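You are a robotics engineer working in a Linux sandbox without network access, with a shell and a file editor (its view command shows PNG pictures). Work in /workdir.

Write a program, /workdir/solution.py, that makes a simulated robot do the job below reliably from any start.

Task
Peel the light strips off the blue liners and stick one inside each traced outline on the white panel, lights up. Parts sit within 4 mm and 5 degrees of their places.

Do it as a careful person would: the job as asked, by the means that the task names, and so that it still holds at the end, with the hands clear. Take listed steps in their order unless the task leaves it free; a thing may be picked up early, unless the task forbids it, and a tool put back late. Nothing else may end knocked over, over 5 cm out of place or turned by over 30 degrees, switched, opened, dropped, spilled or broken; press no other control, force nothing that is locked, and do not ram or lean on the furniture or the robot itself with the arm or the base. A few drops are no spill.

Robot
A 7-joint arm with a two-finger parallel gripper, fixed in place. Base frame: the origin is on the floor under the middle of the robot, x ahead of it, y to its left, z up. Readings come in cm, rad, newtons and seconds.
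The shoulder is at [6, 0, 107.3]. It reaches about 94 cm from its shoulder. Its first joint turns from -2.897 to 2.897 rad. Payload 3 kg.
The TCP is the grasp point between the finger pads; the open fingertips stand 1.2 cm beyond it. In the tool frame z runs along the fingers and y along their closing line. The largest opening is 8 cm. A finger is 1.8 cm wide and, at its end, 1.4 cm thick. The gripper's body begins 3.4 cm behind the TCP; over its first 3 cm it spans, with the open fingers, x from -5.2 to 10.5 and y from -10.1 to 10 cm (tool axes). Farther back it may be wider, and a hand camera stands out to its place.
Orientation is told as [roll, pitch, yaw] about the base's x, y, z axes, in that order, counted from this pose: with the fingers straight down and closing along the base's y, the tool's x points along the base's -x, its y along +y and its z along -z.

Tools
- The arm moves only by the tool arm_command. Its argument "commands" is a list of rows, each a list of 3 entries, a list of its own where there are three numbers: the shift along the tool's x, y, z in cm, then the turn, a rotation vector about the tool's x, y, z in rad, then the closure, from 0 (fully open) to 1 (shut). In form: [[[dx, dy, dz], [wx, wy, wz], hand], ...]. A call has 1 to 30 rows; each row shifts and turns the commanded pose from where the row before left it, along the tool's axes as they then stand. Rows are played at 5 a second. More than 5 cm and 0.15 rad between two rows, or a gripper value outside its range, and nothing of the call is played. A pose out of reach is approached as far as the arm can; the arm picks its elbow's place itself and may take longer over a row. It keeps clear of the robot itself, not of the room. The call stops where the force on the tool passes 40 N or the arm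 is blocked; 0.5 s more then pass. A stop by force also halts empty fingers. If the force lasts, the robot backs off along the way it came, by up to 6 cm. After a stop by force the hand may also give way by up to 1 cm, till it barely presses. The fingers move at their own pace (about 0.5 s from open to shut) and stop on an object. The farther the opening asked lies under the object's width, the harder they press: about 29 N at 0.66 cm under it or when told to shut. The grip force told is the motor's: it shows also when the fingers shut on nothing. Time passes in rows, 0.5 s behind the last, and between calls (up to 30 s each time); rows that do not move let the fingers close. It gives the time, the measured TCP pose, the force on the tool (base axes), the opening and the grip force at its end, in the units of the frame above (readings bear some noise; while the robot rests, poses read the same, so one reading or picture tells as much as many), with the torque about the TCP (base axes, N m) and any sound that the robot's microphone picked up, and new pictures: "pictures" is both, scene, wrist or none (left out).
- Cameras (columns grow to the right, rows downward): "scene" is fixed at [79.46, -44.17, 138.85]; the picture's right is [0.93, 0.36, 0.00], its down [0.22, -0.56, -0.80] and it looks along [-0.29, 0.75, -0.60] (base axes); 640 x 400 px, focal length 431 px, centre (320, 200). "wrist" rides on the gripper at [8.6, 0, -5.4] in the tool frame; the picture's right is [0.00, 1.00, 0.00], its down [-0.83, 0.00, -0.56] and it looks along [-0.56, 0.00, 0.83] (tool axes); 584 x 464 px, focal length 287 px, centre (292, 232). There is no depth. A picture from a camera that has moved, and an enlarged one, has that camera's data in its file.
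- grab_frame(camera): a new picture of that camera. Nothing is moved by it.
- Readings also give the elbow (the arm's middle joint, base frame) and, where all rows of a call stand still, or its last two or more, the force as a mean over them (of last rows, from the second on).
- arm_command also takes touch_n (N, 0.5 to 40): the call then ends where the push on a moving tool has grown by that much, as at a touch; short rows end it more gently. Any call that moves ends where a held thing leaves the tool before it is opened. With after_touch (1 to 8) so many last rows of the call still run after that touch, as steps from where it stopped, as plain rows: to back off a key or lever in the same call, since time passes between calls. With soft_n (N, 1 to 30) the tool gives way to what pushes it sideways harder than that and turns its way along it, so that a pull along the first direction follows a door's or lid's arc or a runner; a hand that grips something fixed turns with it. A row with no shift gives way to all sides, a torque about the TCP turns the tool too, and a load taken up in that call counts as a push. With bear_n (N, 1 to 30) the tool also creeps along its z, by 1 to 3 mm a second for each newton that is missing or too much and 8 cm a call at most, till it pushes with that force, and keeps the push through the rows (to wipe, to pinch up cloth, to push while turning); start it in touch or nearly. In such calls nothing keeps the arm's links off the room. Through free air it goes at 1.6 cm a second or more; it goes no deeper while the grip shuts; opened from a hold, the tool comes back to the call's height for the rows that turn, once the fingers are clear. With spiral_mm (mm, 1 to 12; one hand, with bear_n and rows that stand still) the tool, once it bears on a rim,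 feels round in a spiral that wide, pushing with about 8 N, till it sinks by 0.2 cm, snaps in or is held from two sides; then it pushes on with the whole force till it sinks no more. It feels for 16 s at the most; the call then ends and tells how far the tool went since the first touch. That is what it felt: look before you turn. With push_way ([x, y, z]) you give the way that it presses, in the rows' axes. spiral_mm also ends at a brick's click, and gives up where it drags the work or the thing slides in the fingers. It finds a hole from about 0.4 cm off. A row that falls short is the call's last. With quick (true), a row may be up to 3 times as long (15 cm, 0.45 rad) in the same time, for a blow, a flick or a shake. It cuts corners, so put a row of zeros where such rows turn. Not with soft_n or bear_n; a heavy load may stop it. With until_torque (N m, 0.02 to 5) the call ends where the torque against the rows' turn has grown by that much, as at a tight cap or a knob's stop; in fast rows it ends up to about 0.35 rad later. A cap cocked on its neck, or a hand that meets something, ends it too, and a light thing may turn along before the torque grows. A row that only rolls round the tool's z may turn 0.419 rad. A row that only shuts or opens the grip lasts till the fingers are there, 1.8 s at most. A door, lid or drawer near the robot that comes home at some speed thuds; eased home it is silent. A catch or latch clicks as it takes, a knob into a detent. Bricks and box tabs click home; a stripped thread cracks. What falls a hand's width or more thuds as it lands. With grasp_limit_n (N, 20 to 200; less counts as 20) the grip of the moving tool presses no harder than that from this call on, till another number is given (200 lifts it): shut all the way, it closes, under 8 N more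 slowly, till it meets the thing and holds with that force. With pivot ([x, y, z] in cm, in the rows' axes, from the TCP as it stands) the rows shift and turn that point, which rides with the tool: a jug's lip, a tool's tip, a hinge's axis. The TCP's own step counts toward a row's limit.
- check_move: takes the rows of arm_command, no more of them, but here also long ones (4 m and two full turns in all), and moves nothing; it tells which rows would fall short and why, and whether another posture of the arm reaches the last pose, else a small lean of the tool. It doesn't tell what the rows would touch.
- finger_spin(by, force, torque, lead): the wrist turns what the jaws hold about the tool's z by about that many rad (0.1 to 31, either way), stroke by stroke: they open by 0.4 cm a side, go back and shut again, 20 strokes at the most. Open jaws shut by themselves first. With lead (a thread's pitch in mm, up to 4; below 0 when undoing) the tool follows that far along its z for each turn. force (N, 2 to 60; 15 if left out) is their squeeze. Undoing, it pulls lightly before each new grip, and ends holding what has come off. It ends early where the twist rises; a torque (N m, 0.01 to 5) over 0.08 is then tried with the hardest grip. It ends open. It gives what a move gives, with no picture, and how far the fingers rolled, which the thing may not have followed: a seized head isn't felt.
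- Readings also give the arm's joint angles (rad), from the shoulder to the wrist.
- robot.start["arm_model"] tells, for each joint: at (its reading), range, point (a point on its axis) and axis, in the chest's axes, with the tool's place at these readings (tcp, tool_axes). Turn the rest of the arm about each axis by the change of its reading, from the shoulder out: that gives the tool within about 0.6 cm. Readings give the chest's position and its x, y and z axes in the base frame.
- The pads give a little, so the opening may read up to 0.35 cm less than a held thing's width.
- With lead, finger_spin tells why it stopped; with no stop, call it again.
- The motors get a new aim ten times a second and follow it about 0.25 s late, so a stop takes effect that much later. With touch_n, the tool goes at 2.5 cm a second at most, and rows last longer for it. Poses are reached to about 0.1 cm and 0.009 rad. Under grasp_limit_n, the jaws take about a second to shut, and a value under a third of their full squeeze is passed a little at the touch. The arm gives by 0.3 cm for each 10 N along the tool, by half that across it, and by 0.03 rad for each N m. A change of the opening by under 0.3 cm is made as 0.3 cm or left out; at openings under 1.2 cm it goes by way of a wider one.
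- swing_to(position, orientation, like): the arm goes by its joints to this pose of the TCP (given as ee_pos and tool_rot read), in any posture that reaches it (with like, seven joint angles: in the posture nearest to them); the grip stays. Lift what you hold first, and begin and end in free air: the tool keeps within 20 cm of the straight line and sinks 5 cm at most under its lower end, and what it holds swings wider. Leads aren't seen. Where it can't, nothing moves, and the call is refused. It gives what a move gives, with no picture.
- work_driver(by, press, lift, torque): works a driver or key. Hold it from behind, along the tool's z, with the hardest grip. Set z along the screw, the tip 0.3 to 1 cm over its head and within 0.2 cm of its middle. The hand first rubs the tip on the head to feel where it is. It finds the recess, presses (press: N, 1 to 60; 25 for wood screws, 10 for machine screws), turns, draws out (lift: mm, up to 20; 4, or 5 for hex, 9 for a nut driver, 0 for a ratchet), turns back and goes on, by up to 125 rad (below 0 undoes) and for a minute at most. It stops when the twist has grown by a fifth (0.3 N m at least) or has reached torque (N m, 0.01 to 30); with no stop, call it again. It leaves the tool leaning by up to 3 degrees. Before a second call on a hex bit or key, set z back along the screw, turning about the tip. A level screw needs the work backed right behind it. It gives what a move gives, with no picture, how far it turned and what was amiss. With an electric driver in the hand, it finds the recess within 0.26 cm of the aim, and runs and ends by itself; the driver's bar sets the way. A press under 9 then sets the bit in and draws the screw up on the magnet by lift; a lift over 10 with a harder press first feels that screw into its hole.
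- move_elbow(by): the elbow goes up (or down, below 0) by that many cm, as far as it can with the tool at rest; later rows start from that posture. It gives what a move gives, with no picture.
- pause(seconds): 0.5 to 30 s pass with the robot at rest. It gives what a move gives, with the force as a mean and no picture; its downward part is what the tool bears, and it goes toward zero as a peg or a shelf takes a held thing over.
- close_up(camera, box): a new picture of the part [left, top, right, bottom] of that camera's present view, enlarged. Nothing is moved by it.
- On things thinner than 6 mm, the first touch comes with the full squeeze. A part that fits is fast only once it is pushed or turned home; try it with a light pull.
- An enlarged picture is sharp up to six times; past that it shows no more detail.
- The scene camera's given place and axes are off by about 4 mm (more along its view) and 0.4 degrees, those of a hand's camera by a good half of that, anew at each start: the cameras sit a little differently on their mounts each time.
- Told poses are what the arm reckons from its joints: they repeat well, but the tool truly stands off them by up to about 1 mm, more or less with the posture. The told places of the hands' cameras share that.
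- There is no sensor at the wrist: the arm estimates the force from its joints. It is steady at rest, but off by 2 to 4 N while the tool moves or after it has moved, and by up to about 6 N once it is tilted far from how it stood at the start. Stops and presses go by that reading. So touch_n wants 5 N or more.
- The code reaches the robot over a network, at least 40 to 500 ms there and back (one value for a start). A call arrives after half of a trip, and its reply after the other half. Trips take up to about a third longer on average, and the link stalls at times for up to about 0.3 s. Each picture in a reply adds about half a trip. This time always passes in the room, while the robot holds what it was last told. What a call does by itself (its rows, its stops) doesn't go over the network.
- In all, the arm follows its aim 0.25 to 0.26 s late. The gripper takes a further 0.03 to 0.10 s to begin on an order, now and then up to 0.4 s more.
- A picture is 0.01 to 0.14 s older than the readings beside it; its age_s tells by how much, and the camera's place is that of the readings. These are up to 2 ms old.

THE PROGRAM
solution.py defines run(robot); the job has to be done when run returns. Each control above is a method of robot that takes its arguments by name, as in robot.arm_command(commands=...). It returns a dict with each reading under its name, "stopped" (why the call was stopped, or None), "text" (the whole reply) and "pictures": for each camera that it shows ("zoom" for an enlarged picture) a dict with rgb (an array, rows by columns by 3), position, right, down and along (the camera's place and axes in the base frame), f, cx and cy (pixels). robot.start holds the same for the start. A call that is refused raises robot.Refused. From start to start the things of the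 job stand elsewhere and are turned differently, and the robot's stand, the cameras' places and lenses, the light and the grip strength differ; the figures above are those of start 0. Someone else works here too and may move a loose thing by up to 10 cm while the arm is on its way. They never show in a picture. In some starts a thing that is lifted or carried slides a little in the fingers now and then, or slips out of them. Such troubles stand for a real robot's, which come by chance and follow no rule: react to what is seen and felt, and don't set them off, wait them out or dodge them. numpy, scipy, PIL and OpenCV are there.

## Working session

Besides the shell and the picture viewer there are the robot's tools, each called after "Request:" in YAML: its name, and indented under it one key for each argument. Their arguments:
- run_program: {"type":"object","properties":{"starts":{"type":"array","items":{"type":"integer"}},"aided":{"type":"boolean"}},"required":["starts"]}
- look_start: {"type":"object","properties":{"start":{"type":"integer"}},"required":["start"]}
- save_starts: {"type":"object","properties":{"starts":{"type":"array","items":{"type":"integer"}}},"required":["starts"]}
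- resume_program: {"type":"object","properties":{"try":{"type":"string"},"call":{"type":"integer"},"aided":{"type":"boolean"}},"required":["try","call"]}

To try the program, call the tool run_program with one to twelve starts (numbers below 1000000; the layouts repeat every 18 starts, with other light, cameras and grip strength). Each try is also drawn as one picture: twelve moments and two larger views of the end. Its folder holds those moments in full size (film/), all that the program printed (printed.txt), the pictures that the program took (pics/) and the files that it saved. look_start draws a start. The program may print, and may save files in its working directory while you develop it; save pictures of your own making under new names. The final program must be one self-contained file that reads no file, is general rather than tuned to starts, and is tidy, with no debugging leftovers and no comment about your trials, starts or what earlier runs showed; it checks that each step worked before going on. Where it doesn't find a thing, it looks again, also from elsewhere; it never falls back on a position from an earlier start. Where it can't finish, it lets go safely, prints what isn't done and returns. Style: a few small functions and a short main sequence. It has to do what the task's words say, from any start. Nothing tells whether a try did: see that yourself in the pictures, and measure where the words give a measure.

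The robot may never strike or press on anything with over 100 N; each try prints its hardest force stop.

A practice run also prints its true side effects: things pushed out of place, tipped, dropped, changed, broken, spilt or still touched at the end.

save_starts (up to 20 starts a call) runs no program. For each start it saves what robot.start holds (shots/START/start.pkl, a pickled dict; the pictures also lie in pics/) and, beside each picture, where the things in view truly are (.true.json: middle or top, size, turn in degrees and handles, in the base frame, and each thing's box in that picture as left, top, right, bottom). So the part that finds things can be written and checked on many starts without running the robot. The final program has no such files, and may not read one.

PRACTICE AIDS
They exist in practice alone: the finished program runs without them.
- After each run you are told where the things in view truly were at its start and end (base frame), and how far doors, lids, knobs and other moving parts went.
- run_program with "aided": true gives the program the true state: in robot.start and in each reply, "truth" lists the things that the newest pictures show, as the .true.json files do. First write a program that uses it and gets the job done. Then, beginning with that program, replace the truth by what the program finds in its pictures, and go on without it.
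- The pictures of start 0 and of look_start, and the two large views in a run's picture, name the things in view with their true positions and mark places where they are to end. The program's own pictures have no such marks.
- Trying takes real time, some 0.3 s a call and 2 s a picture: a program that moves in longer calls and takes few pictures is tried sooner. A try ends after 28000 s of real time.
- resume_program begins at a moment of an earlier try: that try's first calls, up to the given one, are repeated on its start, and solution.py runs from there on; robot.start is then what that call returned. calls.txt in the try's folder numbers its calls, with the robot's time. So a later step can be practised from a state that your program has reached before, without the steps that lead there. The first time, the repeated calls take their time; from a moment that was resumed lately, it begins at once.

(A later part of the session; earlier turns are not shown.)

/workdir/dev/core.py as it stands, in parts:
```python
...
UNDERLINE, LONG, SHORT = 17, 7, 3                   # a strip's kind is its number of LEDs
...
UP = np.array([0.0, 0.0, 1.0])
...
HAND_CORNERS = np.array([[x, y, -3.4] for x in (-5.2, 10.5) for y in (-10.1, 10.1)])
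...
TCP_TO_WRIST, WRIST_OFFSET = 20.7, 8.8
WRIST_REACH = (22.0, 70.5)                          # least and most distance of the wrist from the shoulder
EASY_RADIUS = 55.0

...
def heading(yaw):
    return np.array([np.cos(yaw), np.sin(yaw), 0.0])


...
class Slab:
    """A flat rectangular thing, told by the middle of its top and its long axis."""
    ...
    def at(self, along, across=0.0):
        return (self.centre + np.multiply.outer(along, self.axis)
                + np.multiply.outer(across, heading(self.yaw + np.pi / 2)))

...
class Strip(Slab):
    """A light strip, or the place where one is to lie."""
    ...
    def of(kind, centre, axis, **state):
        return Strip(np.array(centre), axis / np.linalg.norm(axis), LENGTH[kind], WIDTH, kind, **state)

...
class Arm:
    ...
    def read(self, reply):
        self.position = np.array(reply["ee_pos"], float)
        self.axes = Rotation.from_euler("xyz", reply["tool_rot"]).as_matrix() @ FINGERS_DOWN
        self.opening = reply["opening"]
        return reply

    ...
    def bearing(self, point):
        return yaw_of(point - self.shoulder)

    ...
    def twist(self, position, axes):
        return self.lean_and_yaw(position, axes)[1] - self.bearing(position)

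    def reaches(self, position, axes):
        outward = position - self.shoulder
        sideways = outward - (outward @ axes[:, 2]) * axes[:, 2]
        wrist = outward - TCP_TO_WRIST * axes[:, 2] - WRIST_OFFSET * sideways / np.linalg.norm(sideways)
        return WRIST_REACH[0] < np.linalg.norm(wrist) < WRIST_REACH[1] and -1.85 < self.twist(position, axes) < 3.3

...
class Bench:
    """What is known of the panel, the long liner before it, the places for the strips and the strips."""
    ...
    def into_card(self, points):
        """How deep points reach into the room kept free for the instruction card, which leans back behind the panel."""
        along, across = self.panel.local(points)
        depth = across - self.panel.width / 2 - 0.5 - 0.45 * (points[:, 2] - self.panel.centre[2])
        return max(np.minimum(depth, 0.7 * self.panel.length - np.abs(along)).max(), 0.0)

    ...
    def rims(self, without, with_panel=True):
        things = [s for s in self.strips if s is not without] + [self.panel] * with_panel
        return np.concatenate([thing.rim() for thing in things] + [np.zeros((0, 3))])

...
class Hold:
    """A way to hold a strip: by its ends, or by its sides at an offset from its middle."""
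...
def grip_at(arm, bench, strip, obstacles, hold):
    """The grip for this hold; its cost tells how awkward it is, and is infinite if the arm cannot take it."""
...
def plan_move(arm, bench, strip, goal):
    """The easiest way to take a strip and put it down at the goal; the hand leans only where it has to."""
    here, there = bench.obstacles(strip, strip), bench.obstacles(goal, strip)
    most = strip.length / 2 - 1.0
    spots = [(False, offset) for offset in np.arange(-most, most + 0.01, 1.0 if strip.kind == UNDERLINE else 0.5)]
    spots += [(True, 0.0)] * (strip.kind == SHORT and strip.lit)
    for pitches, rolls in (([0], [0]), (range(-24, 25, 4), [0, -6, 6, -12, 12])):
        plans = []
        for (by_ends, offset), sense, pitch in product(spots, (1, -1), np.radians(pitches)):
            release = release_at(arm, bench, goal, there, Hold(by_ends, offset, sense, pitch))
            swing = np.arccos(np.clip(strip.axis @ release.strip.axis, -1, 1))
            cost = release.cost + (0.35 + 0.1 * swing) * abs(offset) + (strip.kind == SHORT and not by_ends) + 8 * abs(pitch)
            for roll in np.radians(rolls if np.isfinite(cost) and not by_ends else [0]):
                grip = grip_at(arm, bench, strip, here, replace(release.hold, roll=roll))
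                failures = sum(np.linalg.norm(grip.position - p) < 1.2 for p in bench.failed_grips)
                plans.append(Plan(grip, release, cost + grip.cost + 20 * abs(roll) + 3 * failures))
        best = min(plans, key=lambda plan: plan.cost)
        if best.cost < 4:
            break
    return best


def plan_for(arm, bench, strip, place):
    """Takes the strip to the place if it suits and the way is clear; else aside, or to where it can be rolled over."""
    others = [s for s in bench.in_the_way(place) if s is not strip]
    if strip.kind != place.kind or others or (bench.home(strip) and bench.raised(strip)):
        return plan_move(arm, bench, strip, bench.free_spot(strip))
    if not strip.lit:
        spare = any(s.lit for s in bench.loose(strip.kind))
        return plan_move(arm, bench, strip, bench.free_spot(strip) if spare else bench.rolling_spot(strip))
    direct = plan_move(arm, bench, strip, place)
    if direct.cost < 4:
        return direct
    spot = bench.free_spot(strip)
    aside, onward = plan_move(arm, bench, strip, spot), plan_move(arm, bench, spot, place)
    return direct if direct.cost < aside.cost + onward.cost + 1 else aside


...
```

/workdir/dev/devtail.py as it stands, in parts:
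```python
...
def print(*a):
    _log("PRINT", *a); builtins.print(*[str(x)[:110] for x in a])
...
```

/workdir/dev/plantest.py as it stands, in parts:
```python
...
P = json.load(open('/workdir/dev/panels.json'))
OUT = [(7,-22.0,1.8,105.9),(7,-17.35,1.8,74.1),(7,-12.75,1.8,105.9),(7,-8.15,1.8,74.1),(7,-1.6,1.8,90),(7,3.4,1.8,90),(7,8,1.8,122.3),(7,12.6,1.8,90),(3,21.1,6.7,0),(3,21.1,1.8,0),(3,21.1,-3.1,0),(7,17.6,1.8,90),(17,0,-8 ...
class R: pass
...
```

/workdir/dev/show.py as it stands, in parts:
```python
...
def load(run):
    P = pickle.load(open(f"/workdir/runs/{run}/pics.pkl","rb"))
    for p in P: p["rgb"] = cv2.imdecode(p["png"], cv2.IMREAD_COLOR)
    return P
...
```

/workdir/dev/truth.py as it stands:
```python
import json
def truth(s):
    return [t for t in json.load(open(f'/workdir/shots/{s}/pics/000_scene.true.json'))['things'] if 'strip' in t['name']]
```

```bash
cd /workdir && cat dev/devtail.py dev/build.sh dev/plantest.py dev/show.py; ls runs dev
```

```text
# ======== development logging only ========
import pickle, time, builtins
_LOG = open("log.txt", "w")
np.set_printoptions(suppress=True, precision=2, linewidth=220)
_state = {"truth": None, "clock": 0, "n": 0, "pics": []}
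def _log(*a):
    builtins.print(f"[{_state['n']} {_state['clock']:.0f}s]", *a, file=_LOG, flush=True)
def print(*a):
    _log("PRINT", *a); builtins.print(*[str(x)[:110] for x in a])
def _s(s):
    if s is None: return "None"
    return f"{s.kind}{s.centre} yaw {np.degrees(s.yaw):.1f} slope {np.degrees(s.axis[2]):.1f}"
def _t(s):
    T = _state["truth"]
    if not T or s is None: return ""
    T = [t for t in (T if isinstance(T, list) else T["things"]) if abs(t["size"][0] - s.length) < 0.1]
    if not T: return ""
    t = min(T, key=lambda t: np.linalg.norm(np.array(t["centre"]) - s.centre))
    return f" | err {s.centre - t['centre'] - [0,0,0.5]} {(np.degrees(s.yaw) - t['yaw'] + 90) % 180 - 90:.1f} tilt {t['tilt']}"
class _Robot:
    def __init__(s, r): s.r = r; s.start = r.start; s.Refused = r.Refused
    def __getattr__(s, name):
        def call(**kw):
            rep = getattr(s.r, name)(**kw); _state["n"] += 1
            _state["clock"] = rep.get("clock", _state["clock"])
            if name == "grab_frame": _state["truth"] = rep.get("truth")
            if name == "arm_command":
                extra = rep["text"].split("chest axes")[1].split("\n")[1:]
                _log("  cmd", len(kw["commands"]), rep["ee_pos"], rep["tool_rot"], "F", rep["ft_force"], "op", rep["opening"], "q", rep["joint angles"], "|".join(extra)[:200])
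            return rep
        return call
def _wrap(name, after):
    f = globals()[name]
    def g(*a, **k):
        t = time.process_time(); r = f(*a, **k); after(r, time.process_time() - t, *a, **k); return r
    globals()[name] = g
def _after_survey(b, dt, arm, *a):
    _log("SURVEY cpu", round(dt), "mount", arm.mount[:3], np.degrees(arm.mount[3:]), "panel", b.panel.centre, round(np.degrees(b.panel.yaw), 2), round(b.panel.length, 1), round(b.panel.width, 1), "liner", b.liner.centre, round(b.liner.length, 1), round(b.liner.width, 1), len(b.places), len(b.strips))
    for p in b.places: _log("  PLACE", _s(p))
    for p in b.strips: _log("  STRIP", _s(p), _t(p))
    pickle.dump([(p.kind, p.centre, p.yaw) for p in b.places], open("places.pkl", "wb"))
_wrap("survey", _after_survey)
_wrap("inspect", lambda r, dt, arm, bench, grip: _log("INSPECT", _s(r), r and ("lit" if r.lit else "UNLIT"), _t(r), "misfit", r and round(min(r.misfit(p) for p in bench.places if p.kind == r.kind), 2), "map", len(bench.strips), "" if r else "expected " + _s(grip.strip)))
_wrap("find_held", lambda r, dt, pic, guess, tcp: _log("HELD", _s(r), _t(r), "slid", r and pic["tool"].T @ (r.centre - guess.centre), r and np.degrees(pic["tool"].T @ (r.axis - guess.axis))))
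_move_strip = move_strip
def move_strip(arm, bench, plan):
    h = plan.grip.hold
    _log("TAKE", _s(plan.grip.strip), "cost", round(plan.cost, 1), "ends" if h.by_ends else "side", "room", round(plan.grip.room, 2), "offset", h.offset, "pitch", round(np.degrees(h.pitch)), "roll", round(np.degrees(h.roll)), "goal", "PLACE" if bench.home(plan.release.strip) else "ASIDE", _s(plan.release.strip), "room", round(plan.release.room, 2))
    return _move_strip(arm, bench, plan)
_wrap("review", lambda r, dt, arm, bench: _log("REVIEW open", len(bench.open_places()), "map", len(bench.strips)))
_search = search
def search(arm, bench):
    _log("SEARCH for", bench.missing()); _search(arm, bench); _log("SEARCH ended", bench.missing(), [_s(s) + _t(s) for s in bench.strips if not s.lit])
_wrap("roll_over", lambda r, dt, *a: _log("ROLLED"))
_wrap("find_unlit", lambda r, dt, *a: r and _log("UNLIT", [_s(s) + _t(s) for s in r], "cpu", round(dt, 1)))
_wrap("stray_leds", lambda r, dt, *a: r and _log("STRAY", r))
_wrap("next_plan", lambda r, dt, *a: dt > 2 and _log("PLAN cpu", round(dt, 1)))
_picture = Arm.picture
def _pic(self):
    p = _picture(self); _state["pics"].append(dict({k: v for k, v in p.items() if k != "rgb"}, call=_state["n"], truth=_state["truth"], tcp=self.position, png=cv2.imencode(".png", p["rgb"])[1])); return p
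Arm.picture = _pic
_run = run
def run(robot):
    try: _run(_Robot(robot))
    finally: pickle.dump(_state["pics"], open("pics.pkl", "wb"))
#!/bin/bash
cd /workdir; cat dev/core.py dev/devtail.py > solution.py; python3 -m py_compile solution.py
import sys, time; sys.path.insert(0,'/workdir/dev')
import json, pickle
from truth import truth
from core import *
np.set_printoptions(suppress=True, precision=1, linewidth=200)
P = json.load(open('/workdir/dev/panels.json'))
OUT = [(7,-22.0,1.8,105.9),(7,-17.35,1.8,74.1),(7,-12.75,1.8,105.9),(7,-8.15,1.8,74.1),(7,-1.6,1.8,90),(7,3.4,1.8,90),(7,8,1.8,122.3),(7,12.6,1.8,90),(3,21.1,6.7,0),(3,21.1,1.8,0),(3,21.1,-3.1,0),(7,17.6,1.8,90),(17,0,-8,0)]
class R: pass
for k in map(int, sys.argv[1:]):
    c, yaw = P[str(k)]
    pan = Slab(np.array(c+[74.92]), heading(yaw), 54, 21); liner = Slab(pan.at(0,-18.4)-0.7*UP, heading(yaw), 53.3, 13)
    places = [Strip.of(kd, pan.at(u,v)+UP, heading(yaw+np.radians(a))) for kd,u,v,a in OUT]
    T = max((truth(s) for s in (k,k+18)), key=len)
    b = Bench(pan, liner, places, [Strip.of({28:17,11:7,5:3}[round(t['size'][0])], np.array(t['centre'])+0.42*UP, heading(np.radians(t['yaw']))) for t in T])
    r = R(); r.start = pickle.load(open(f'/workdir/shots/{k}/start.pkl','rb')); arm = Arm(r)
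    t0 = time.time(); out = []
    for _ in range(30):
        place, plan = next_plan(arm, b)
        if plan is None: break
        b.strips.remove(plan.grip.strip); home = b.home(plan.release.strip)
        b.strips.append(replace(plan.release.strip, settled=bool(home)))
        h = plan.grip.hold
        if plan.cost > 2 or not home:
            hand = plan.release.position + HAND_CORNERS @ plan.release.axes.T
            out.append(f"#{places.index(place)}{'' if home else '(aside)'} c{plan.cost:.1f} {'E' if h.by_ends else 'S'} o{h.offset:g} p{np.degrees(h.pitch):.0f} r{np.degrees(h.roll):.0f} room {plan.grip.room:.2f}/{plan.release.room:.2f} head {hand[:,2].min()-74.92:.1f} card {b.into_card(hand):.1f}")
    print(k, len(T), "open", [places.index(p) for p in b.open_places()], "%.0fs" % (time.time()-t0), " | ".join(out))
import pickle, sys, cv2, numpy as np
def load(run):
    P = pickle.load(open(f"/workdir/runs/{run}/pics.pkl","rb"))
    for p in P: p["rgb"] = cv2.imdecode(p["png"], cv2.IMREAD_COLOR)
    return P
if __name__ == "__main__":
    P = load(sys.argv[1]); calls = [int(a) for a in sys.argv[2:]]
    ims = []
    for c in calls:
        p = min(P, key=lambda p: abs(p["call"]-c)); im = p["rgb"][..., ::-1].copy()
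        cv2.putText(im, str(p["call"]), (5,20), 0, 0.7, (0,0,255), 2); ims.append(im)
    while len(ims) % 2: ims.append(ims[0]*0)
    cv2.imwrite("/workdir/dev/view.png", np.vstack([np.hstack(ims[i:i+2]) for i in range(0,len(ims),2)]))
dev:
base.py
build.sh
chain.py
coarse.py
core.py
core_v1.py
devtail.py
exp_tumble.py
heldtest.py
leds.py
ortho.py
outl.py
panels.json
plantest.py
rowstats.py
show.py
truth.py
view.png

runs:
002_start1
003_start1
004_start1
005_start1
006_start1
008_start0
008_start19
008_start2
008_start21
008_start23
008_start25
008_start27
008_start28
008_start29
008_start4
008_start6
008_start8
009_start1
010_start0
010_start2
010_start5
010_start9
011_start1
012_start1
013_start1
014_start1
```

```bash
cd /workdir && python3 - <<'E'
s=open('dev/core.py').read()
s=s.replace("things = [s for s in self.strips if s is not without] + [self.panel] * with_panel","things = [s for s in self.strips if s is not without] + ([self.panel] if with_panel else [])")
open('dev/core.py','w').write(s)
E
nproc; for k in $(seq 0 17); do echo $k; done | xargs -P 4 -n 1 python3 dev/plantest.py | sort -n
```

```text
2
0 13 open [] 7s #10 c11.0 S o1.5 p-8 r0 room 0.11/0.60 head 3.4 card 0.0 | #12 c5.1 S o-2 p-8 r-6 room 0.60/0.60 head 3.4 card 0.0
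1 13 open [] 1s 
2 13 open [] 1s 
3 13 open [] 1s 
4 13 open [] 1s #10 c2.6 S o-0.5 p0 r0 room 0.35/0.60 head 4.9 card 0.0
5 13 open [] 3s #7 c2.5 S o-3 p0 r0 room 0.25/0.60 head 4.9 card 0.0
6 13 open [] 1s 
7 13 open [] 2s #8 c5.9 E o0 p-20 r0 room 0.60/0.60 head 1.2 card 0.0 | #9 c2.2 S o-1.5 p0 r0 room 0.60/0.60 head 4.9 card 0.0 | #12 c2.4 S o4 p0 r0 room 0.60/0.60 head 4.9 card 0.0
8 13 open [] 7s #7 c7.5 S o-4.5 p0 r0 room 0.20/0.60 head 4.9 card 0.0
9 13 open [] 4s #12 c7.6 S o10 p-8 r6 room 0.60/0.60 head 3.4 card 0.0
10 13 open [] 5s #8 c6.0 E o0 p-20 r0 room 0.60/0.60 head 1.2 card 0.0 | #9 c2.2 S o-1.5 p0 r0 room 0.60/0.60 head 4.9 card 0.0 | #12 c6.9 S o-8 p-12 r0 room 0.60/0.60 head 2.7 card 0.0
11 13 open [] 1s 
12 13 open [] 1s 
13 13 open [] 1s 
14 13 open [] 3s #8(aside) c0.5 E o0 p0 r0 room 0.60/0.60 head 4.2 card 0.0 | #8 c5.9 E o0 p-20 r0 room 0.60/0.60 head 1.2 card 0.0 | #9 c2.2 S o-1.5 p0 r0 room 0.60/0.60 head 4.9 card 0.0
15 13 open [] 1s 
16 13 open [8, 9, 10, 11, 12] 5s #8(aside) c0.2 E o0 p0 r0 room 0.60/0.60 head 4.2 card 0.0 | #8(aside) c0.7 E o0 p0 r0 room 0.60/0.60 head 4.2 card 0.0 | #8(aside) c0.8 E o0 p0 r0 room 0.60/0.60 head 4.2 card 0.0 | #8(aside) c0.8 E o0 p0 r0 room 0.60/0.60 head 4.2 card 0.0 | #8(aside) c0.8 E o0 p0 r0 room 0.60/0.60 head 4.2 card 0.0 | #8(aside) c0.8 E o0 p0 r0 room 0.60/0.60 head 4.2 card 0.0 | #8(aside) c0.8 E o0 p0 r0 room 0.60/0.60 head 4.2 card 0.0 | #8(aside) c0.8 E o0 p0 r0 room 0.60/0.60 head 4.2 card 0.0 | #8(aside) c0.8 E o0 p0 r0 room 0.60/0.60 head 4.2 card 0.0 | #8(aside) c0.8 E o0 p0 r0 room 0.60/0.60 head 4.2 card 0.0 | #8(aside) c0.8 E o0 p0 r0 room 0.60/0.60 head 4.2 card 0.0 | #8(aside) c0.8 E o0 p0 r0 room 0.60/0.60 head 4.2 card 0.0 | #8(aside) c0.8 E o0 p0 r0 room 0.60/0.60 head 4.2 card 0.0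 | #8(aside) c0.8 E o0 p0 r0 room 0.60/0.60 head 4.2 card 0.0 | #8(aside) c0.8 E o0 p0 r0 room 0.60/0.60 head 4.2 card 0.0 | #8(aside) c0.8 E o0 p0 r0 room 0.60/0.60 head 4.2 card 0.0 | #8(aside) c0.8 E o0 p0 r0 room 0.60/0.60 head 4.2 card 0.0 | #8(aside) c0.8 E o0 p0 r0 room 0.60/0.60 head 4.2 card 0.0 | #8(aside) c0.8 E o0 p0 r0 room 0.60/0.60 head 4.2 card 0.0 | #8(aside) c0.8 E o0 p0 r0 room 0.60/0.60 head 4.2 card 0.0 | #8(aside) c0.8 E o0 p0 r0 room 0.60/0.60 head 4.2 card 0.0 | #8(aside) c0.8 E o0 p0 r0 room 0.60/0.60 head 4.2 card 0.0
17 13 open [] 1s 
```

```bash
cd /workdir && cat > dev/t16.py <<'E'
import sys; sys.argv=['x']
exec(open('/workdir/dev/plantest.py').read())
for k in (16,14,10,7,9,0):
    c, yaw = P[str(k)]
    pan = Slab(np.array(c+[74.92]), heading(yaw), 54, 21); liner = Slab(pan.at(0,-18.4)-0.7*UP, heading(yaw), 53.3, 13)
    places = [Strip.of(kd, pan.at(u,v)+UP, heading(yaw+np.radians(a))) for kd,u,v,a in OUT]
    r = R(); r.start = pickle.load(open(f'/workdir/shots/{k}/start.pkl','rb')); arm = Arm(r)
    b = Bench(pan, liner, places, [])
    g = places[8]
    print(k, 'shoulder', arm.shoulder, 'bar', g.centre, 'r', np.linalg.norm((g.centre-arm.shoulder)[:2]), 'bearing', np.degrees(arm.bearing(g.centre)), 'yaw', np.degrees(yaw))
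    for ends in (True, False):
      for pitch in (0,-8,-16,-20,-24,-28,-32):
        out=[]
        for sense in (1,-1):
          gr = grip_at(arm,b,g,np.zeros((0,3)),Hold(ends,0,sense,np.radians(pitch*sense)))
          o = gr.position-arm.shoulder; z=gr.axes[:,2]; s=o-(o@z)*z
          w=o-TCP_TO_WRIST*z-WRIST_OFFSET*s/np.linalg.norm(s)
          hand = gr.position + HAND_CORNERS @ gr.axes.T
          out.append(f"wrist {np.linalg.norm(w):.1f} twist {arm.twist(gr.position,gr.axes):.2f} head {hand[:,2].min()-74.92:.1f} card {b.into_card(hand):.1f} cost {gr.cost:.1f}")
        if k==16: print('  ',ends,pitch,' || '.join(out))
E
python3 dev/t16.py
```

```text
16 shoulder [  6.    0.  107.3] bar [82.3 37.6 75.9] r 85.05273532787231 bearing 26.23136301580786 yaw -45.0
   True 0 wrist 76.9 twist 0.33 head 4.9 card 0.0 cost inf || wrist 76.9 twist 3.47 head 4.9 card 4.0 cost inf
   True -8 wrist 74.4 twist 0.33 head 3.4 card 0.0 cost inf || wrist 74.4 twist 3.47 head 4.1 card 2.6 cost inf
   True -16 wrist 72.1 twist 0.33 head 1.9 card 0.0 cost inf || wrist 72.1 twist 3.47 head 3.4 card 1.1 cost inf
   True -20 wrist 71.1 twist 0.33 head 1.2 card 0.0 cost inf || wrist 71.1 twist 3.47 head 3.0 card 0.2 cost inf
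   True -24 wrist 70.2 twist 0.33 head 0.4 card 0.0 cost 2.2 || wrist 70.2 twist 3.47 head 2.6 card 0.0 cost inf
   True -28 wrist 69.4 twist 0.33 head -0.3 card 0.0 cost inf || wrist 69.4 twist 3.47 head 2.2 card 0.0 cost inf
   True -32 wrist 68.7 twist 0.33 head -1.0 card 0.0 cost inf || wrist 68.7 twist 3.47 head 1.8 card 0.0 cost inf
   False 0 wrist 76.9 twist -1.24 head 4.9 card 3.6 cost inf || wrist 76.9 twist 1.90 head 4.9 card 3.6 cost inf
   False -8 wrist 76.1 twist -1.25 head 3.4 card 4.3 cost inf || wrist 76.1 twist 1.90 head 4.1 card 3.9 cost inf
   False -16 wrist 75.4 twist -1.25 head 1.9 card 4.9 cost inf || wrist 75.4 twist 1.89 head 3.4 card 4.3 cost inf
   False -20 wrist 75.1 twist -1.25 head 1.2 card 5.3 cost inf || wrist 75.1 twist 1.89 head 3.0 card 4.4 cost inf
   False -24 wrist 74.9 twist -1.25 head 0.4 card 5.6 cost inf || wrist 74.9 twist 1.89 head 2.6 card 4.6 cost inf
   False -28 wrist 74.7 twist -1.25 head -0.3 card 5.9 cost inf || wrist 74.7 twist 1.89 head 2.2 card 4.8 cost inf
   False -32 wrist 74.6 twist -1.25 head -1.0 card 6.3 cost inf || wrist 74.6 twist 1.89 head 1.8 card 5.0 cost inf
14 shoulder [  6.   -0.  107.3] bar [78.8 41.1 75.9] r 83.60747324693752 bearing 29.478672471162863 yaw -45.0
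10 shoulder [  6.    0.  107.3] bar [78.8 41.2 75.9] r 83.61923676374404 bearing 29.48586318690396 yaw -45.0
7 shoulder [  6.   -0.  107.3] bar [78.8 41.1 75.9] r 83.60008072397515 bearing 29.496925801339323 yaw -45.0
9 shoulder [  6.    0.  107.3] bar [82.3 30.6 75.9] r 82.2117391174228 bearing 21.816931541892327 yaw -45.0
0 shoulder [  6.   -0.  107.3] bar [78.8 34.1 75.9] r 80.39468004667287 bearing 25.100695403034738 yaw -45.0
```

```bash
cd /workdir && python3 -c "
import pickle
s=pickle.load(open('shots/16/start.pkl','rb'))
for k,v in s['arm_model'].items(): print(k,v)
print(s['tool_rot'], s['ee_pos'])
"; grep -h "cmd" runs/010_start9/log.txt | grep -i "short\|reach" | head -5 | cut -c1-400; grep -n "WRIST_REACH\|TCP_TO_WRIST" dev/core_v1.py
```

```text
at [1.23639, -0.14451, 0.24016, 2.39634, 0.04416, 0.8868, 1.44705]
range [[-2.86234, 2.86234], [-1.72788, 1.72788], [-2.86234, 2.86234], [0.10472, 3.03687], [-2.86234, 2.86234], [-0.57596, 3.12414], [-3.64774, 2.07694]]
point [[6.0, 0.0, 0.0], [6.0, 0.0, 0.0], [4.51, -4.3, 31.27], [5.26, 3.84, 32.42], [9.24, 38.57, 14.52], [9.24, 38.57, 14.52], [10.34, 47.29, 3.81]]
axis [[0.0, 0.0, 1.0], [-0.9446, 0.3282, 0.0], [-0.0472, -0.136, 0.9896], [-0.9947, 0.0965, -0.0342], [0.0963, 0.7686, -0.6325], [-0.9922, 0.1244, 0.0], [-0.0001, -0.0008, -1.0]]
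slides [False, False, False, False, False, False, False]
tcp [10.33, 47.28, -6.19]
tool_axes [[-1.0, 0.001, 0.0001], [0.001, 1.0, -0.0008], [-0.0001, -0.0008, -1.0]]
[0.0, 0.0, -0.002] [10.35, 47.26, 101.11]
29:TCP_TO_WRIST, WRIST_OFFSET, WRIST_REACH = 20.7, 8.8, 70.5
441:        wrist = outward - TCP_TO_WRIST * axes[:, 2] - WRIST_OFFSET * sideways / np.linalg.norm(sideways)
442:        return np.linalg.norm(wrist) < WRIST_REACH and -1.85 < twist < 3.3
```

Request:
look_start:
  start: 16

```text
clock: 0.0
ee_pos: [10.35, 47.26, 101.11]
tool_rot: [0.0, 0.0, -0.002]
ft_force: [0.0, 0.0, 0.0]
ft_torque: [0.0, 0.0, 0.0]
opening: 8.0
finger_force: 0.1
joint angles: [1.236, -0.145, 0.241, 2.396, 0.044, 0.887, 1.447]
elbow: [5.3, 3.79, 139.7]
chest position: [-0.0, 0.01, 107.31]
chest axes: [[1.0, 0.0, 0.0], [0.0, 1.0, 0.0], [0.0, 0.0, 1.0]]
pictures: runs/015_start16/pics/000_scene.png, runs/015_start16/pics/000_wrist.png
```

View /workdir/runs/015_start16/pics/000_scene.png

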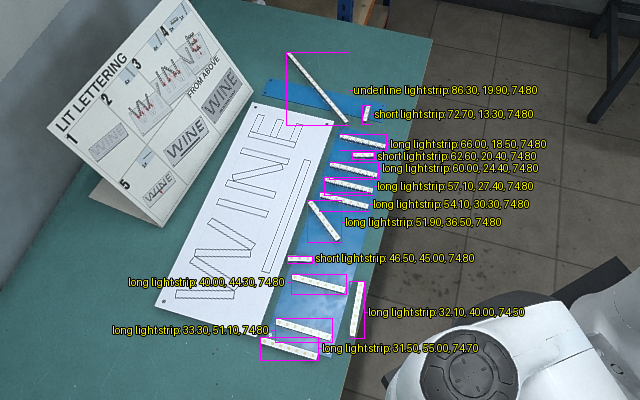

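```bash
cd /workdir && python3 - <<'E'
s=open('dev/core.py').read()
s=s.replace("-1.85 < self.twist(position, axes) < 3.3","TWIST_RANGE[0] < self.twist(position, axes) < TWIST_RANGE[1]")
s=s.replace("EASY_RADIUS = 55.0","TWIST_RANGE = (-1.85, 3.52)                         # the hand's yaw, counted from the arm's bearing\nEASY_RADIUS = 55.0")
s=s.replace("return direct if direct.cost < aside.cost + onward.cost + 1 else aside","return aside if aside.cost + onward.cost + 1 < direct.cost else direct")
open('dev/core.py','w').write(s)
E
for k in 0 7 9 10 14 16; do echo $k; done | xargs -P 2 -n 1 python3 dev/plantest.py | sort -n | cut -c1-400; bash dev/build.sh
```

```text
0 13 open [] 3s #10 c11.0 S o1.5 p-8 r0 room 0.11/0.60 head 3.4 card 0.0 | #12 c5.1 S o-2 p-8 r-6 room 0.60/0.60 head 3.4 card 0.0
7 13 open [] 1s #8 c4.7 E o0 p24 r0 room 0.60/0.60 head 2.6 card 0.0 | #9 c2.2 S o-1.5 p0 r0 room 0.60/0.60 head 4.9 card 0.0 | #12 c2.4 S o4 p0 r0 room 0.60/0.60 head 4.9 card 0.0
9 13 open [] 2s #12 c7.6 S o10 p-8 r6 room 0.60/0.60 head 3.4 card 0.0
10 13 open [] 2s #8 c4.7 E o0 p24 r0 room 0.60/0.60 head 2.6 card 0.0 | #9 c2.2 S o-1.5 p0 r0 room 0.60/0.60 head 4.9 card 0.0 | #12 c6.9 S o-8 p-12 r0 room 0.60/0.60 head 2.7 card 0.0
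14 13 open [] 1s #8 c4.4 E o0 p24 r0 room 0.60/0.60 head 2.6 card 0.0 | #9 c2.2 S o-1.5 p0 r0 room 0.60/0.60 head 4.9 card 0.0
16 13 open [] 1s #8(aside) c1.5 S o0 p0 r0 room 0.60/0.60 head 4.2 card 0.0 | #8 c4.4 E o0 p24 r0 room 0.60/0.60 head 2.6 card 0.0 | #12 c2.7 S o5 p0 r0 room 0.60/0.60 head 4.9 card 0.0
```

Request:
run_program:
  starts: [16,9]
  aided: true

```text
start 16: the program crashed; ended at 278 s after 223 calls; force stops 0; side effects: none; picture: runs/016_start16/film.png
truly, at the start (base frame, cm): long light strip middle [33.3, 51.1, 74.8], turned 45.0 degrees; long light strip middle [60.0, 24.4, 74.8], turned 45.0 degrees; long light strip middle [31.5, 55.0, 74.7], turned -135.0 degrees; long light strip middle [54.1, 30.3, 74.8], turned 45.0 degrees; long light strip middle [32.1, 40.0, 74.5], turned 140.0 degrees; long light strip middle [66.0, 18.5, 74.8], turned 45.0 degrees; long light strip middle [40.0, 44.3, 74.8], turned 46.0 degrees; long light strip middle [57.1, 27.4, 74.8], turned 45.0 degrees; long light strip middle [51.9, 36.5, 74.8], turned -175.0 degrees; short light strip middle [46.5, 45.0, 74.8], turned -119.0 degrees; short light strip middle [72.7, 13.3, 74.8], turned -43.0 degrees; short light strip middle [62.6, 20.4, 74.8], turned -120.0 degrees; underline light strip middle [86.3, 19.9, 74.8], turned -176.0 degrees
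truly, at the end (base frame, cm): long light strip middle [48.5, 64.8, 75.5], turned 61.0 degrees; long light strip middle [62.8, 50.4, 75.5], turned 45.0 degrees; long light strip middle [31.5, 55.0, 74.7], turned -135.0 degrees; long light strip middle [69.7, 43.7, 75.5], turned 77.0 degrees; long light strip middle [55.1, 58.4, 75.5], turned 61.0 degrees; long light strip middle [66.4, 46.9, 75.5], turned 45.0 degrees; long light strip middle [51.8, 61.5, 75.5], turned 29.0 degrees; long light strip middle [58.3, 55.1, 75.5], turned 30.0 degrees; long light strip middle [72.9, 40.4, 75.5], turned -135.0 degrees; short light strip middle [46.5, 45.0, 74.8], turned -119.0 degrees; short light strip middle [62.6, 20.4, 74.8], turned -120.0 degrees; underline light strip middle [86.3, 19.9, 74.8], turned -176.0 degrees; lettering leaflet middle [87.4, 56.7, 87.3], turned -52.0 degrees
Traceback (most recent call last):
  File "solution.py", line 1145, in run
    try: _run(_Robot(robot))
         ~~~~^^^^^^^^^^^^^^^
  File "solution.py", line 1070, in run
    if not step(arm, bench):
           ~~~~^^^^^^^^^^^^
  File "solution.py", line 1049, in step
    place, plan = next_plan(arm, bench)
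                  ~~~~~~~~~^^^^^^^^^^^^
  File "solution.py", line 1116, in g
    t = time.process_time(); r = f(*a, **k); after(r, time.process_time() - t, *a, **k); return r
                                 ~^^^^^^^^^
  File "solution.py", line 784, in next_plan
    plans.append(plan_for(arm, bench, strip, place))
                 ~~~~~~~~^^^^^^^^^^^^^^^^^^^^^^^^^^
  File "solution.py", line 769, in plan_for
    spot = bench.free_spot(strip)
  File "solution.py", line 646, in free_spot
    axes = [self.liner.axis] + [np.cross(UP, self.liner.axis)] * (strip.length < self.liner.width)
                               ~~~~~~~~~~~~~~~~~~~~~~~~~~~~~~~~^~~~~~~~~~~~~~~~~~~~~~~~~~~~~~~~~~~
TypeError: can't multiply sequence by non-int of type 'numpy.bool'

start 9: the program crashed; ended at 332 s after 246 calls; force stops 0; side effects: none; picture: runs/016_start9/film.png
truly, at the start (base frame, cm): long light strip middle [25.5, 48.1, 74.5], turned -2.0 degrees; long light strip middle [61.1, 11.7, 74.8], turned -136.0 degrees; long light strip middle [33.5, 33.1, 74.6], turned -49.0 degrees; long light strip middle [54.1, 23.3, 74.8], turned 45.0 degrees; long light strip middle [38.7, 38.7, 74.8], turned -163.0 degrees; long light strip middle [65.1, 4.9, 74.8], turned 6.0 degrees; long light strip middle [48.2, 29.2, 74.8], turned 45.0 degrees; long light strip middle [57.1, 20.3, 74.8], turned 45.0 degrees; long light strip middle [45.2, 32.2, 74.8], turned 45.0 degrees; short light strip middle [43.5, 21.7, 74.5], turned -29.0 degrees; short light strip middle [76.7, 12.1, 74.7], turned -148.0 degrees; short light strip middle [36.2, 47.0, 74.8], turned 175.0 degrees; underline light strip middle [91.9, 11.9, 74.7], turned 132.0 degrees
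truly, at the end (base frame, cm): long light strip middle [25.5, 48.1, 74.5], turned -2.0 degrees; long light strip middle [62.9, 43.4, 75.5], turned -135.0 degrees; long light strip middle [73.1, 33.3, 75.5], turned -135.0 degrees; long light strip middle [55.1, 51.2, 75.5], turned 61.0 degrees; long light strip middle [69.7, 36.7, 75.5], turned -103.0 degrees; long light strip middle [66.5, 39.9, 75.5], turned 45.0 degrees; long light strip middle [51.9, 54.5, 75.5], turned 29.0 degrees; long light strip middle [58.3, 48.0, 75.5], turned 29.0 degrees; long light strip middle [48.7, 57.8, 75.5], turned 61.0 degrees; short light strip middle [43.5, 21.7, 74.5], turned -29.0 degrees; short light strip middle [76.7, 12.1, 74.7], turned -148.0 degrees; short light strip middle [36.2, 47.0, 74.8], turned 175.0 degrees; underline light strip middle [91.9, 11.9, 74.7], turned 132.0 degrees; lettering leaflet middle [74.9, 63.2, 87.3], turned -51.0 degrees
Traceback (most recent call last):
  File "solution.py", line 1145, in run
    try: _run(_Robot(robot))
         ~~~~^^^^^^^^^^^^^^^
  File "solution.py", line 1070, in run
    if not step(arm, bench):
           ~~~~^^^^^^^^^^^^
  File "solution.py", line 1049, in step
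    place, plan = next_plan(arm, bench)
                  ~~~~~~~~~^^^^^^^^^^^^
  File "solution.py", line 1116, in g
    t = time.process_time(); r = f(*a, **k); after(r, time.process_time() - t, *a, **k); return r
                                 ~^^^^^^^^^
  File "solution.py", line 784, in next_plan
    plans.append(plan_for(arm, bench, strip, place))
                 ~~~~~~~~^^^^^^^^^^^^^^^^^^^^^^^^^^
  File "solution.py", line 769, in plan_for
    spot = bench.free_spot(strip)
  File "solution.py", line 646, in free_spot
    axes = [self.liner.axis] + [np.cross(UP, self.liner.axis)] * (strip.length < self.liner.width)
                               ~~~~~~~~~~~~~~~~~~~~~~~~~~~~~~~~^~~~~~~~~~~~~~~~~~~~~~~~~~~~~~~~~~~
TypeError: can't multiply sequence by non-int of type 'numpy.bool'
```

```bash
cd /workdir && python3 - <<'E'
s=open('dev/core.py').read()
s=s.replace("axes = [self.liner.axis] + [np.cross(UP, self.liner.axis)] * (strip.length < self.liner.width)\n","axes = [self.liner.axis, np.cross(UP, self.liner.axis)]\n")
s=s.replace("""    spots += [(True, 0.0)] * (strip.kind == SHORT and strip.lit)
""","""    if strip.kind == SHORT and strip.lit:
        spots.append((True, 0.0))
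""")
open('dev/core.py','w').write(s)
E
grep -n "\] \*" dev/core.py; bash dev/build.sh; grep -v "  cmd\|PLACE 7\[\|  STRIP" runs/016_start16/log.txt | cut -c1-220 | head -70
```

```text
78:    return centre + u[..., None] * heading(yaw) + v[..., None] * heading(yaw + np.pi / 2)
158:    rays = (pic["along"] + (pixels[:, :1] + 0.5 - pic["cx"]) / pic["f"] * pic["right"]
159:            + (pixels[:, 1:] + 0.5 - pic["cy"]) / pic["f"] * pic["down"])
170:    return inside & ((v < pic["cy"] + 0.255 * pic["f"]) | (np.abs(u - pic["cx"]) < 0.046 * pic["f"] * pic["opening"]))
235:            miss, nearest = tree.query(points[i] + np.arange(-1, kind + 1)[:, None] * step)
249:    axis = strip.axis + change[3] * heading(strip.yaw + np.pi / 2) + change[4] * UP
663:    misses = cKDTree(pic["leds"]).query(project(pic, leds))[0] * ((leds - pic["position"]) @ pic["along"]) / pic["f"]
[34 45s] SURVEY cpu 7 mount [-0.03 -0.1   0.14] [-0.22 -0.14  0.03] panel [62.69 47.84 74.94] -45.0 54.1 21.3 liner [49.56 34.84 74.2 ] 53.5 13.0 13 12
[34 45s]   PLACE 3[82.35 37.8  75.94] yaw -45.0 slope 0.0
[34 45s]   PLACE 3[78.91 34.36 75.94] yaw 135.0 slope 0.0
[34 45s]   PLACE 3[75.44 30.9  75.94] yaw 135.0 slope 0.0
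[34 45s]   PLACE 17[57.18 42.25 75.94] yaw -45.0 slope 0.0
[34 45s] SEARCH for [7]
[55 70s] SEARCH ended [] []
[59 74s] INSPECT 7[33.35 51.04 75.16] yaw 45.0 slope 0.2 lit  | err [ 0.05 -0.06 -0.14] 0.0 tilt 0 misfit 20.83 map 13 
[66 83s] HELD 7[48.6  64.68 78.62] yaw 60.7 slope 0.3  | err [ 0.1  -0.12 -0.18] -0.3 tilt 0 slid [-0.04 -0.05  0.02] [ 0.    0.08 -0.1 ]
[76 95s] INSPECT 7[48.51 64.67 75.89] yaw 60.8 slope -0.1 lit  | err [ 0.01 -0.13 -0.11] -0.2 tilt 0 misfit 0.1 map 13 
[79 98s] INSPECT 7[40.07 44.16 75.15] yaw 46.2 slope 0.1 lit  | err [ 0.07 -0.14 -0.15] 0.2 tilt 0 misfit 20.87 map 13 
[86 107s] HELD 7[51.9  61.41 78.54] yaw 29.1 slope 0.5  | err [ 0.1  -0.09 -0.16] 0.1 tilt 0 slid [-0.05 -0.06  0.04] [ 0.   -0.07 -0.32]
[96 120s] INSPECT 7[51.79 61.41 75.87] yaw 29.1 slope -0.0 lit  | err [-0.01 -0.09 -0.13] 0.1 tilt 0 misfit 0.07 map 13 
[102 128s] INSPECT 7[32.08 39.95 74.87] yaw 139.6 slope 0.1 lit  | err [-0.02 -0.05 -0.13] -0.4 tilt 0 misfit 34.26 map 13 
[111 140s] HELD 7[55.   58.24 78.33] yaw 61.2 slope 0.3  | err [-0.   -0.06 -0.17] 0.2 tilt 1 slid [ 0.04 -0.03  0.04] [ 0.    0.07 -0.04]
[121 152s] INSPECT 7[55.12 58.28 75.84] yaw 60.8 slope 0.1 lit  | err [ 0.02 -0.12 -0.16] -0.2 tilt 0 misfit 0.08 map 13 
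[124 155s] INSPECT 7[57.04 27.25 75.15] yaw 45.0 slope 0.1 lit  | err [-0.06 -0.15 -0.15] 0.0 tilt 0 misfit 20.59 map 13 
[131 165s] HELD 7[58.46 54.9  78.45] yaw 29.0 slope -0.0  | err [ 0.06 -0.1  -0.15] 0.0 tilt 0 slid [-0.01 -0.07 -0.04] [ 0.   -0.02 -0.06]
[141 176s] INSPECT 7[58.29 55.   75.89] yaw 29.5 slope 0.0 lit  | err [-0.01 -0.1  -0.11] -0.5 tilt 0 misfit 0.07 map 13 
[144 180s] INSPECT 7[60.03 24.32 75.16] yaw 45.0 slope 0.1 lit  | err [ 0.03 -0.08 -0.14] 0.0 tilt 0 misfit 20.57 map 13 
[151 189s] HELD 7[62.8  50.29 78.52] yaw 45.3 slope 0.5  | err [ 0.   -0.11 -0.18] 0.3 tilt 0 slid [ 0.04 -0.05  0.02] [ 0.   -0.07 -0.1 ]
[161 201s] INSPECT 7[62.77 50.34 75.87] yaw 44.8 slope -0.0 lit  | err [-0.03 -0.06 -0.13] -0.2 tilt 0 misfit 0.14 map 13 
[164 205s] INSPECT 7[65.96 18.35 75.14] yaw 45.0 slope 0.1 lit  | err [-0.04 -0.15 -0.16] 0.0 tilt 0 misfit 21.25 map 13 
[173 216s] HELD 7[66.42 46.83 78.49] yaw 45.0 slope -0.2  | err [ 0.02 -0.07 -0.21] -0.0 tilt 0 slid [-0.   -0.02  0.01] [-0.    0.02  0.06]
[183 228s] INSPECT 7[66.45 46.78 75.86] yaw 45.2 slope -0.1 lit  | err [ 0.05 -0.12 -0.14] 0.2 tilt 0 misfit 0.08 map 13 
[186 231s] INSPECT 7[54.08 30.22 75.16] yaw 45.0 slope 0.1 lit  | err [-0.02 -0.08 -0.14] -0.0 tilt 0 misfit 20.71 map 13 
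[193 240s] HELD 7[69.74 43.58 78.52] yaw 76.8 slope 0.0  | err [ 0.04 -0.12 -0.18] -0.2 tilt 0 slid [-0.02 -0.04 -0.01] [-0.    0.09 -0.19]
[203 252s] INSPECT 7[69.71 43.61 75.83] yaw 77.3 slope 0.1 lit  | err [ 0.01 -0.09 -0.17] 0.3 tilt 0 misfit 0.05 map 13 
[206 257s] INSPECT 7[51.84 36.36 75.22] yaw 5.0 slope -0.1 lit  | err [-0.06 -0.14 -0.08] -0.0 tilt 0 misfit 19.03 map 13 
[213 266s] HELD 7[72.99 40.42 78.42] yaw 44.8 slope 0.2  | err [-0.01 -0.08 -0.18] -0.2 tilt 0 slid [-0.08 -0.03  0.08] [ 0.   -0.05 -0.54]
[223 278s] INSPECT 7[72.87 40.31 75.86] yaw 44.8 slope -0.1 lit  | err [-0.03 -0.09 -0.14] -0.2 tilt 0 misfit 0.08 map 13 
```

Request:
run_program:
  starts: [16,9,0,2]
  aided: true

```text
start 16: the program ran to its end; ended at 476 s after 359 calls; force stops 0; side effects: none; picture: runs/017_start16/film.png
truly, at the start (base frame, cm): long light strip middle [33.3, 51.1, 74.8], turned 45.0 degrees; long light strip middle [60.0, 24.4, 74.8], turned 45.0 degrees; long light strip middle [31.5, 55.0, 74.7], turned -135.0 degrees; long light strip middle [54.1, 30.3, 74.8], turned 45.0 degrees; long light strip middle [32.1, 40.0, 74.5], turned 140.0 degrees; long light strip middle [66.0, 18.5, 74.8], turned 45.0 degrees; long light strip middle [40.0, 44.3, 74.8], turned 46.0 degrees; long light strip middle [57.1, 27.4, 74.8], turned 45.0 degrees; long light strip middle [51.9, 36.5, 74.8], turned -175.0 degrees; short light strip middle [46.5, 45.0, 74.8], turned -119.0 degrees; short light strip middle [72.7, 13.3, 74.8], turned -43.0 degrees; short light strip middle [62.6, 20.4, 74.8], turned -120.0 degrees; underline light strip middle [86.3, 19.9, 74.8], turned -176.0 degrees
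truly, at the end (base frame, cm): long light strip middle [48.6, 64.9, 75.5], turned 61.0 degrees; long light strip middle [63.0, 50.5, 75.5], turned 45.0 degrees; long light strip middle [76.5, 36.8, 75.5], turned -135.0 degrees; long light strip middle [69.7, 43.7, 75.5], turned 77.0 degrees; long light strip middle [55.1, 58.3, 75.5], turned 61.0 degrees; long light strip middle [66.5, 47.0, 75.5], turned 45.0 degrees; long light strip middle [51.8, 61.6, 75.5], turned 29.0 degrees; long light strip middle [58.3, 55.0, 75.5], turned 29.0 degrees; long light strip middle [72.9, 40.4, 75.5], turned -135.0 degrees; short light strip middle [82.5, 37.8, 75.5], turned -45.0 degrees; short light strip middle [75.5, 31.0, 75.5], turned -44.0 degrees; short light strip middle [78.9, 34.5, 75.5], turned -44.0 degrees; underline light strip middle [57.2, 42.3, 75.5], turned 135.0 degrees; lettering leaflet middle [87.4, 56.7, 87.3], turned -52.0 degrees
13 of 13 outlines hold their strips.

start 9: the program ran to its end; ended at 686 s after 515 calls; force stops 0; side effects: none; picture: runs/017_start9/film.png
truly, at the start (base frame, cm): long light strip middle [25.5, 48.1, 74.5], turned -2.0 degrees; long light strip middle [61.1, 11.7, 74.8], turned -136.0 degrees; long light strip middle [33.5, 33.1, 74.6], turned -49.0 degrees; long light strip middle [54.1, 23.3, 74.8], turned 45.0 degrees; long light strip middle [38.7, 38.7, 74.8], turned -163.0 degrees; long light strip middle [65.1, 4.9, 74.8], turned 6.0 degrees; long light strip middle [48.2, 29.2, 74.8], turned 45.0 degrees; long light strip middle [57.1, 20.3, 74.8], turned 45.0 degrees; long light strip middle [45.2, 32.2, 74.8], turned 45.0 degrees; short light strip middle [43.5, 21.7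, 74.5], turned -29.0 degrees; short light strip middle [76.7, 12.1, 74.7], turned -148.0 degrees; short light strip middle [36.2, 47.0, 74.8], turned 175.0 degrees; underline light strip middle [91.9, 11.9, 74.7], turned 132.0 degrees
truly, at the end (base frame, cm): long light strip middle [63.0, 43.4, 75.5], turned -135.0 degrees; long light strip middle [55.0, 51.3, 75.5], turned 61.0 degrees; long light strip middle [69.7, 36.6, 75.5], turned -103.0 degrees; long light strip middle [66.5, 39.9, 75.5], turned 45.0 degrees; long light strip middle [51.8, 54.6, 75.5], turned 29.0 degrees; long light strip middle [58.3, 48.0, 75.5], turned 30.0 degrees; long light strip middle [48.6, 57.9, 75.5], turned 61.0 degrees; underline light strip middle [57.2, 35.3, 75.5], turned 135.0 degrees; lettering leaflet middle [74.9, 63.2, 87.3], turned -51.0 degrees
13 of 13 outlines hold their strips.

start 0: the program ran to its end; ended at 697 s after 472 calls; force stops 0; side effects: none; picture: runs/017_start0/film.png
truly, at the start (base frame, cm): long light strip middle [29.8, 47.6, 74.8], turned 45.0 degrees; long light strip middle [57.3, 23.8, 74.8], turned 52.0 degrees; long light strip middle [25.9, 54.4, 74.7], turned 132.0 degrees; long light strip middle [39.7, 37.5, 74.8], turned 45.0 degrees; long light strip middle [49.1, 27.7, 74.8], turned 78.0 degrees; long light strip middle [57.1, 9.5, 74.5], turned -37.0 degrees; long light strip middle [45.5, 21.2, 74.5], turned -49.0 degrees; long light strip middle [61.1, 15.6, 74.8], turned -76.0 degrees; long light strip middle [35.6, 38.8, 74.8], turned -132.0 degrees; short light strip middle [23.5, 46.7, 74.7], turned -127.0 degrees; short light strip middle [81.2, 25.3, 74.5], turned 30.0 degrees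; short light strip middle [73.7, 16.9, 74.7], turned -31.0 degrees; underline light strip middle [87.0, 14.9, 74.7], turned 71.0 degrees
truly, at the end (base frame, cm): long light strip middle [66.1, 40.2, 75.5], turned 77.0 degrees; long light strip middle [72.9, 33.4, 75.5], turned 45.0 degrees; long light strip middle [69.3, 36.9, 75.5], turned 45.0 degrees; long light strip middle [48.1, 57.9, 75.5], turned 29.0 degrees; long light strip middle [54.8, 51.5, 75.5], turned 29.0 degrees; long light strip middle [63.0, 43.4, 75.5], turned 45.0 degrees; long light strip middle [59.3, 46.9, 75.5], turned 45.0 degrees; long light strip middle [51.6, 54.8, 75.5], turned -119.0 degrees; long light strip middle [45.1, 61.3, 75.5], turned -119.0 degrees; short light strip middle [78.9, 34.4, 75.5], turned 136.0 degrees; short light strip middle [72.0, 27.5, 75.5], turned -45.0 degrees; short light strip middle [75.5, 31.0, 75.5], turned -44.0 degrees; underline light strip middle [53.6, 38.8, 75.5], turned -45.0 degrees; lettering leaflet middle [72.2, 67.6, 87.3], turned -47.0 degrees
the strip's lights are not seen between the fingers; looking again
a finger came down on something; looking again
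a finger came down on something; looking again
13 of 13 outlines hold their strips.

start 2: the program ran to its end; ended at 530 s after 435 calls; force stops 0; side effects: none; picture: runs/017_start2/film.png
truly, at the start (base frame, cm): long light strip middle [14.6, 43.7, 74.7], turned -71.0 degrees; long light strip middle [49.4, 13.8, 74.8], turned 45.0 degrees; long light strip middle [31.6, 31.6, 74.8], turned 45.0 degrees; long light strip middle [29.3, 34.6, 74.8], turned 39.0 degrees; long light strip middle [25.7, 37.5, 74.8], turned 45.0 degrees; long light strip middle [60.3, 3.8, 74.7], turned 55.0 degrees; long light strip middle [39.2, 27.6, 74.8], turned 45.0 degrees; long light strip middle [46.5, 16.8, 74.8], turned 45.0 degrees; long light strip middle [34.6, 28.6, 74.8], turned 45.0 degrees; short light strip middle [24.0, 44.4, 74.8], turned 167.0 degrees; short light strip middle [69.2, 13.0, 74.5], turned -132.0 degrees; short light strip middle [47.7, 6.6, 74.8], turned -110.0 degrees; underline light strip middle [79.0, 5.3, 74.7], turned 79.0 degrees
truly, at the end (base frame, cm): long light strip middle [62.3, 29.8, 75.5], turned -135.0 degrees; long light strip middle [59.0, 33.1, 75.5], turned 77.0 degrees; long light strip middle [44.5, 47.7, 75.5], turned 61.0 degrees; long light strip middle [41.2, 51.0, 75.5], turned 29.0 degrees; long light strip middle [37.9, 54.3, 75.5], turned 61.0 degrees; long light strip middle [55.8, 36.4, 75.5], turned 45.0 degrees; long light strip middle [65.9, 26.4, 75.5], turned 45.0 degrees; long light strip middle [52.3, 39.9, 75.5], turned 45.0 degrees; long light strip middle [47.7, 44.5, 75.5], turned 29.0 degrees; short light strip middle [65.0, 20.3, 75.5], turned 137.0 degrees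; short light strip middle [68.3, 23.9, 75.5], turned -45.0 degrees; short light strip middle [71.8, 27.4, 75.5], turned -45.0 degrees; underline light strip middle [46.7, 31.8, 75.5], turned -45.0 degrees; lettering leaflet middle [77.1, 44.6, 87.3], turned -43.0 degrees
stopped in row 2: the held thing left the tool; the commanded pose is now the measured one; looking again
the strip's lights are not seen between the fingers; looking again
13 of 13 outlines hold their strips.
```

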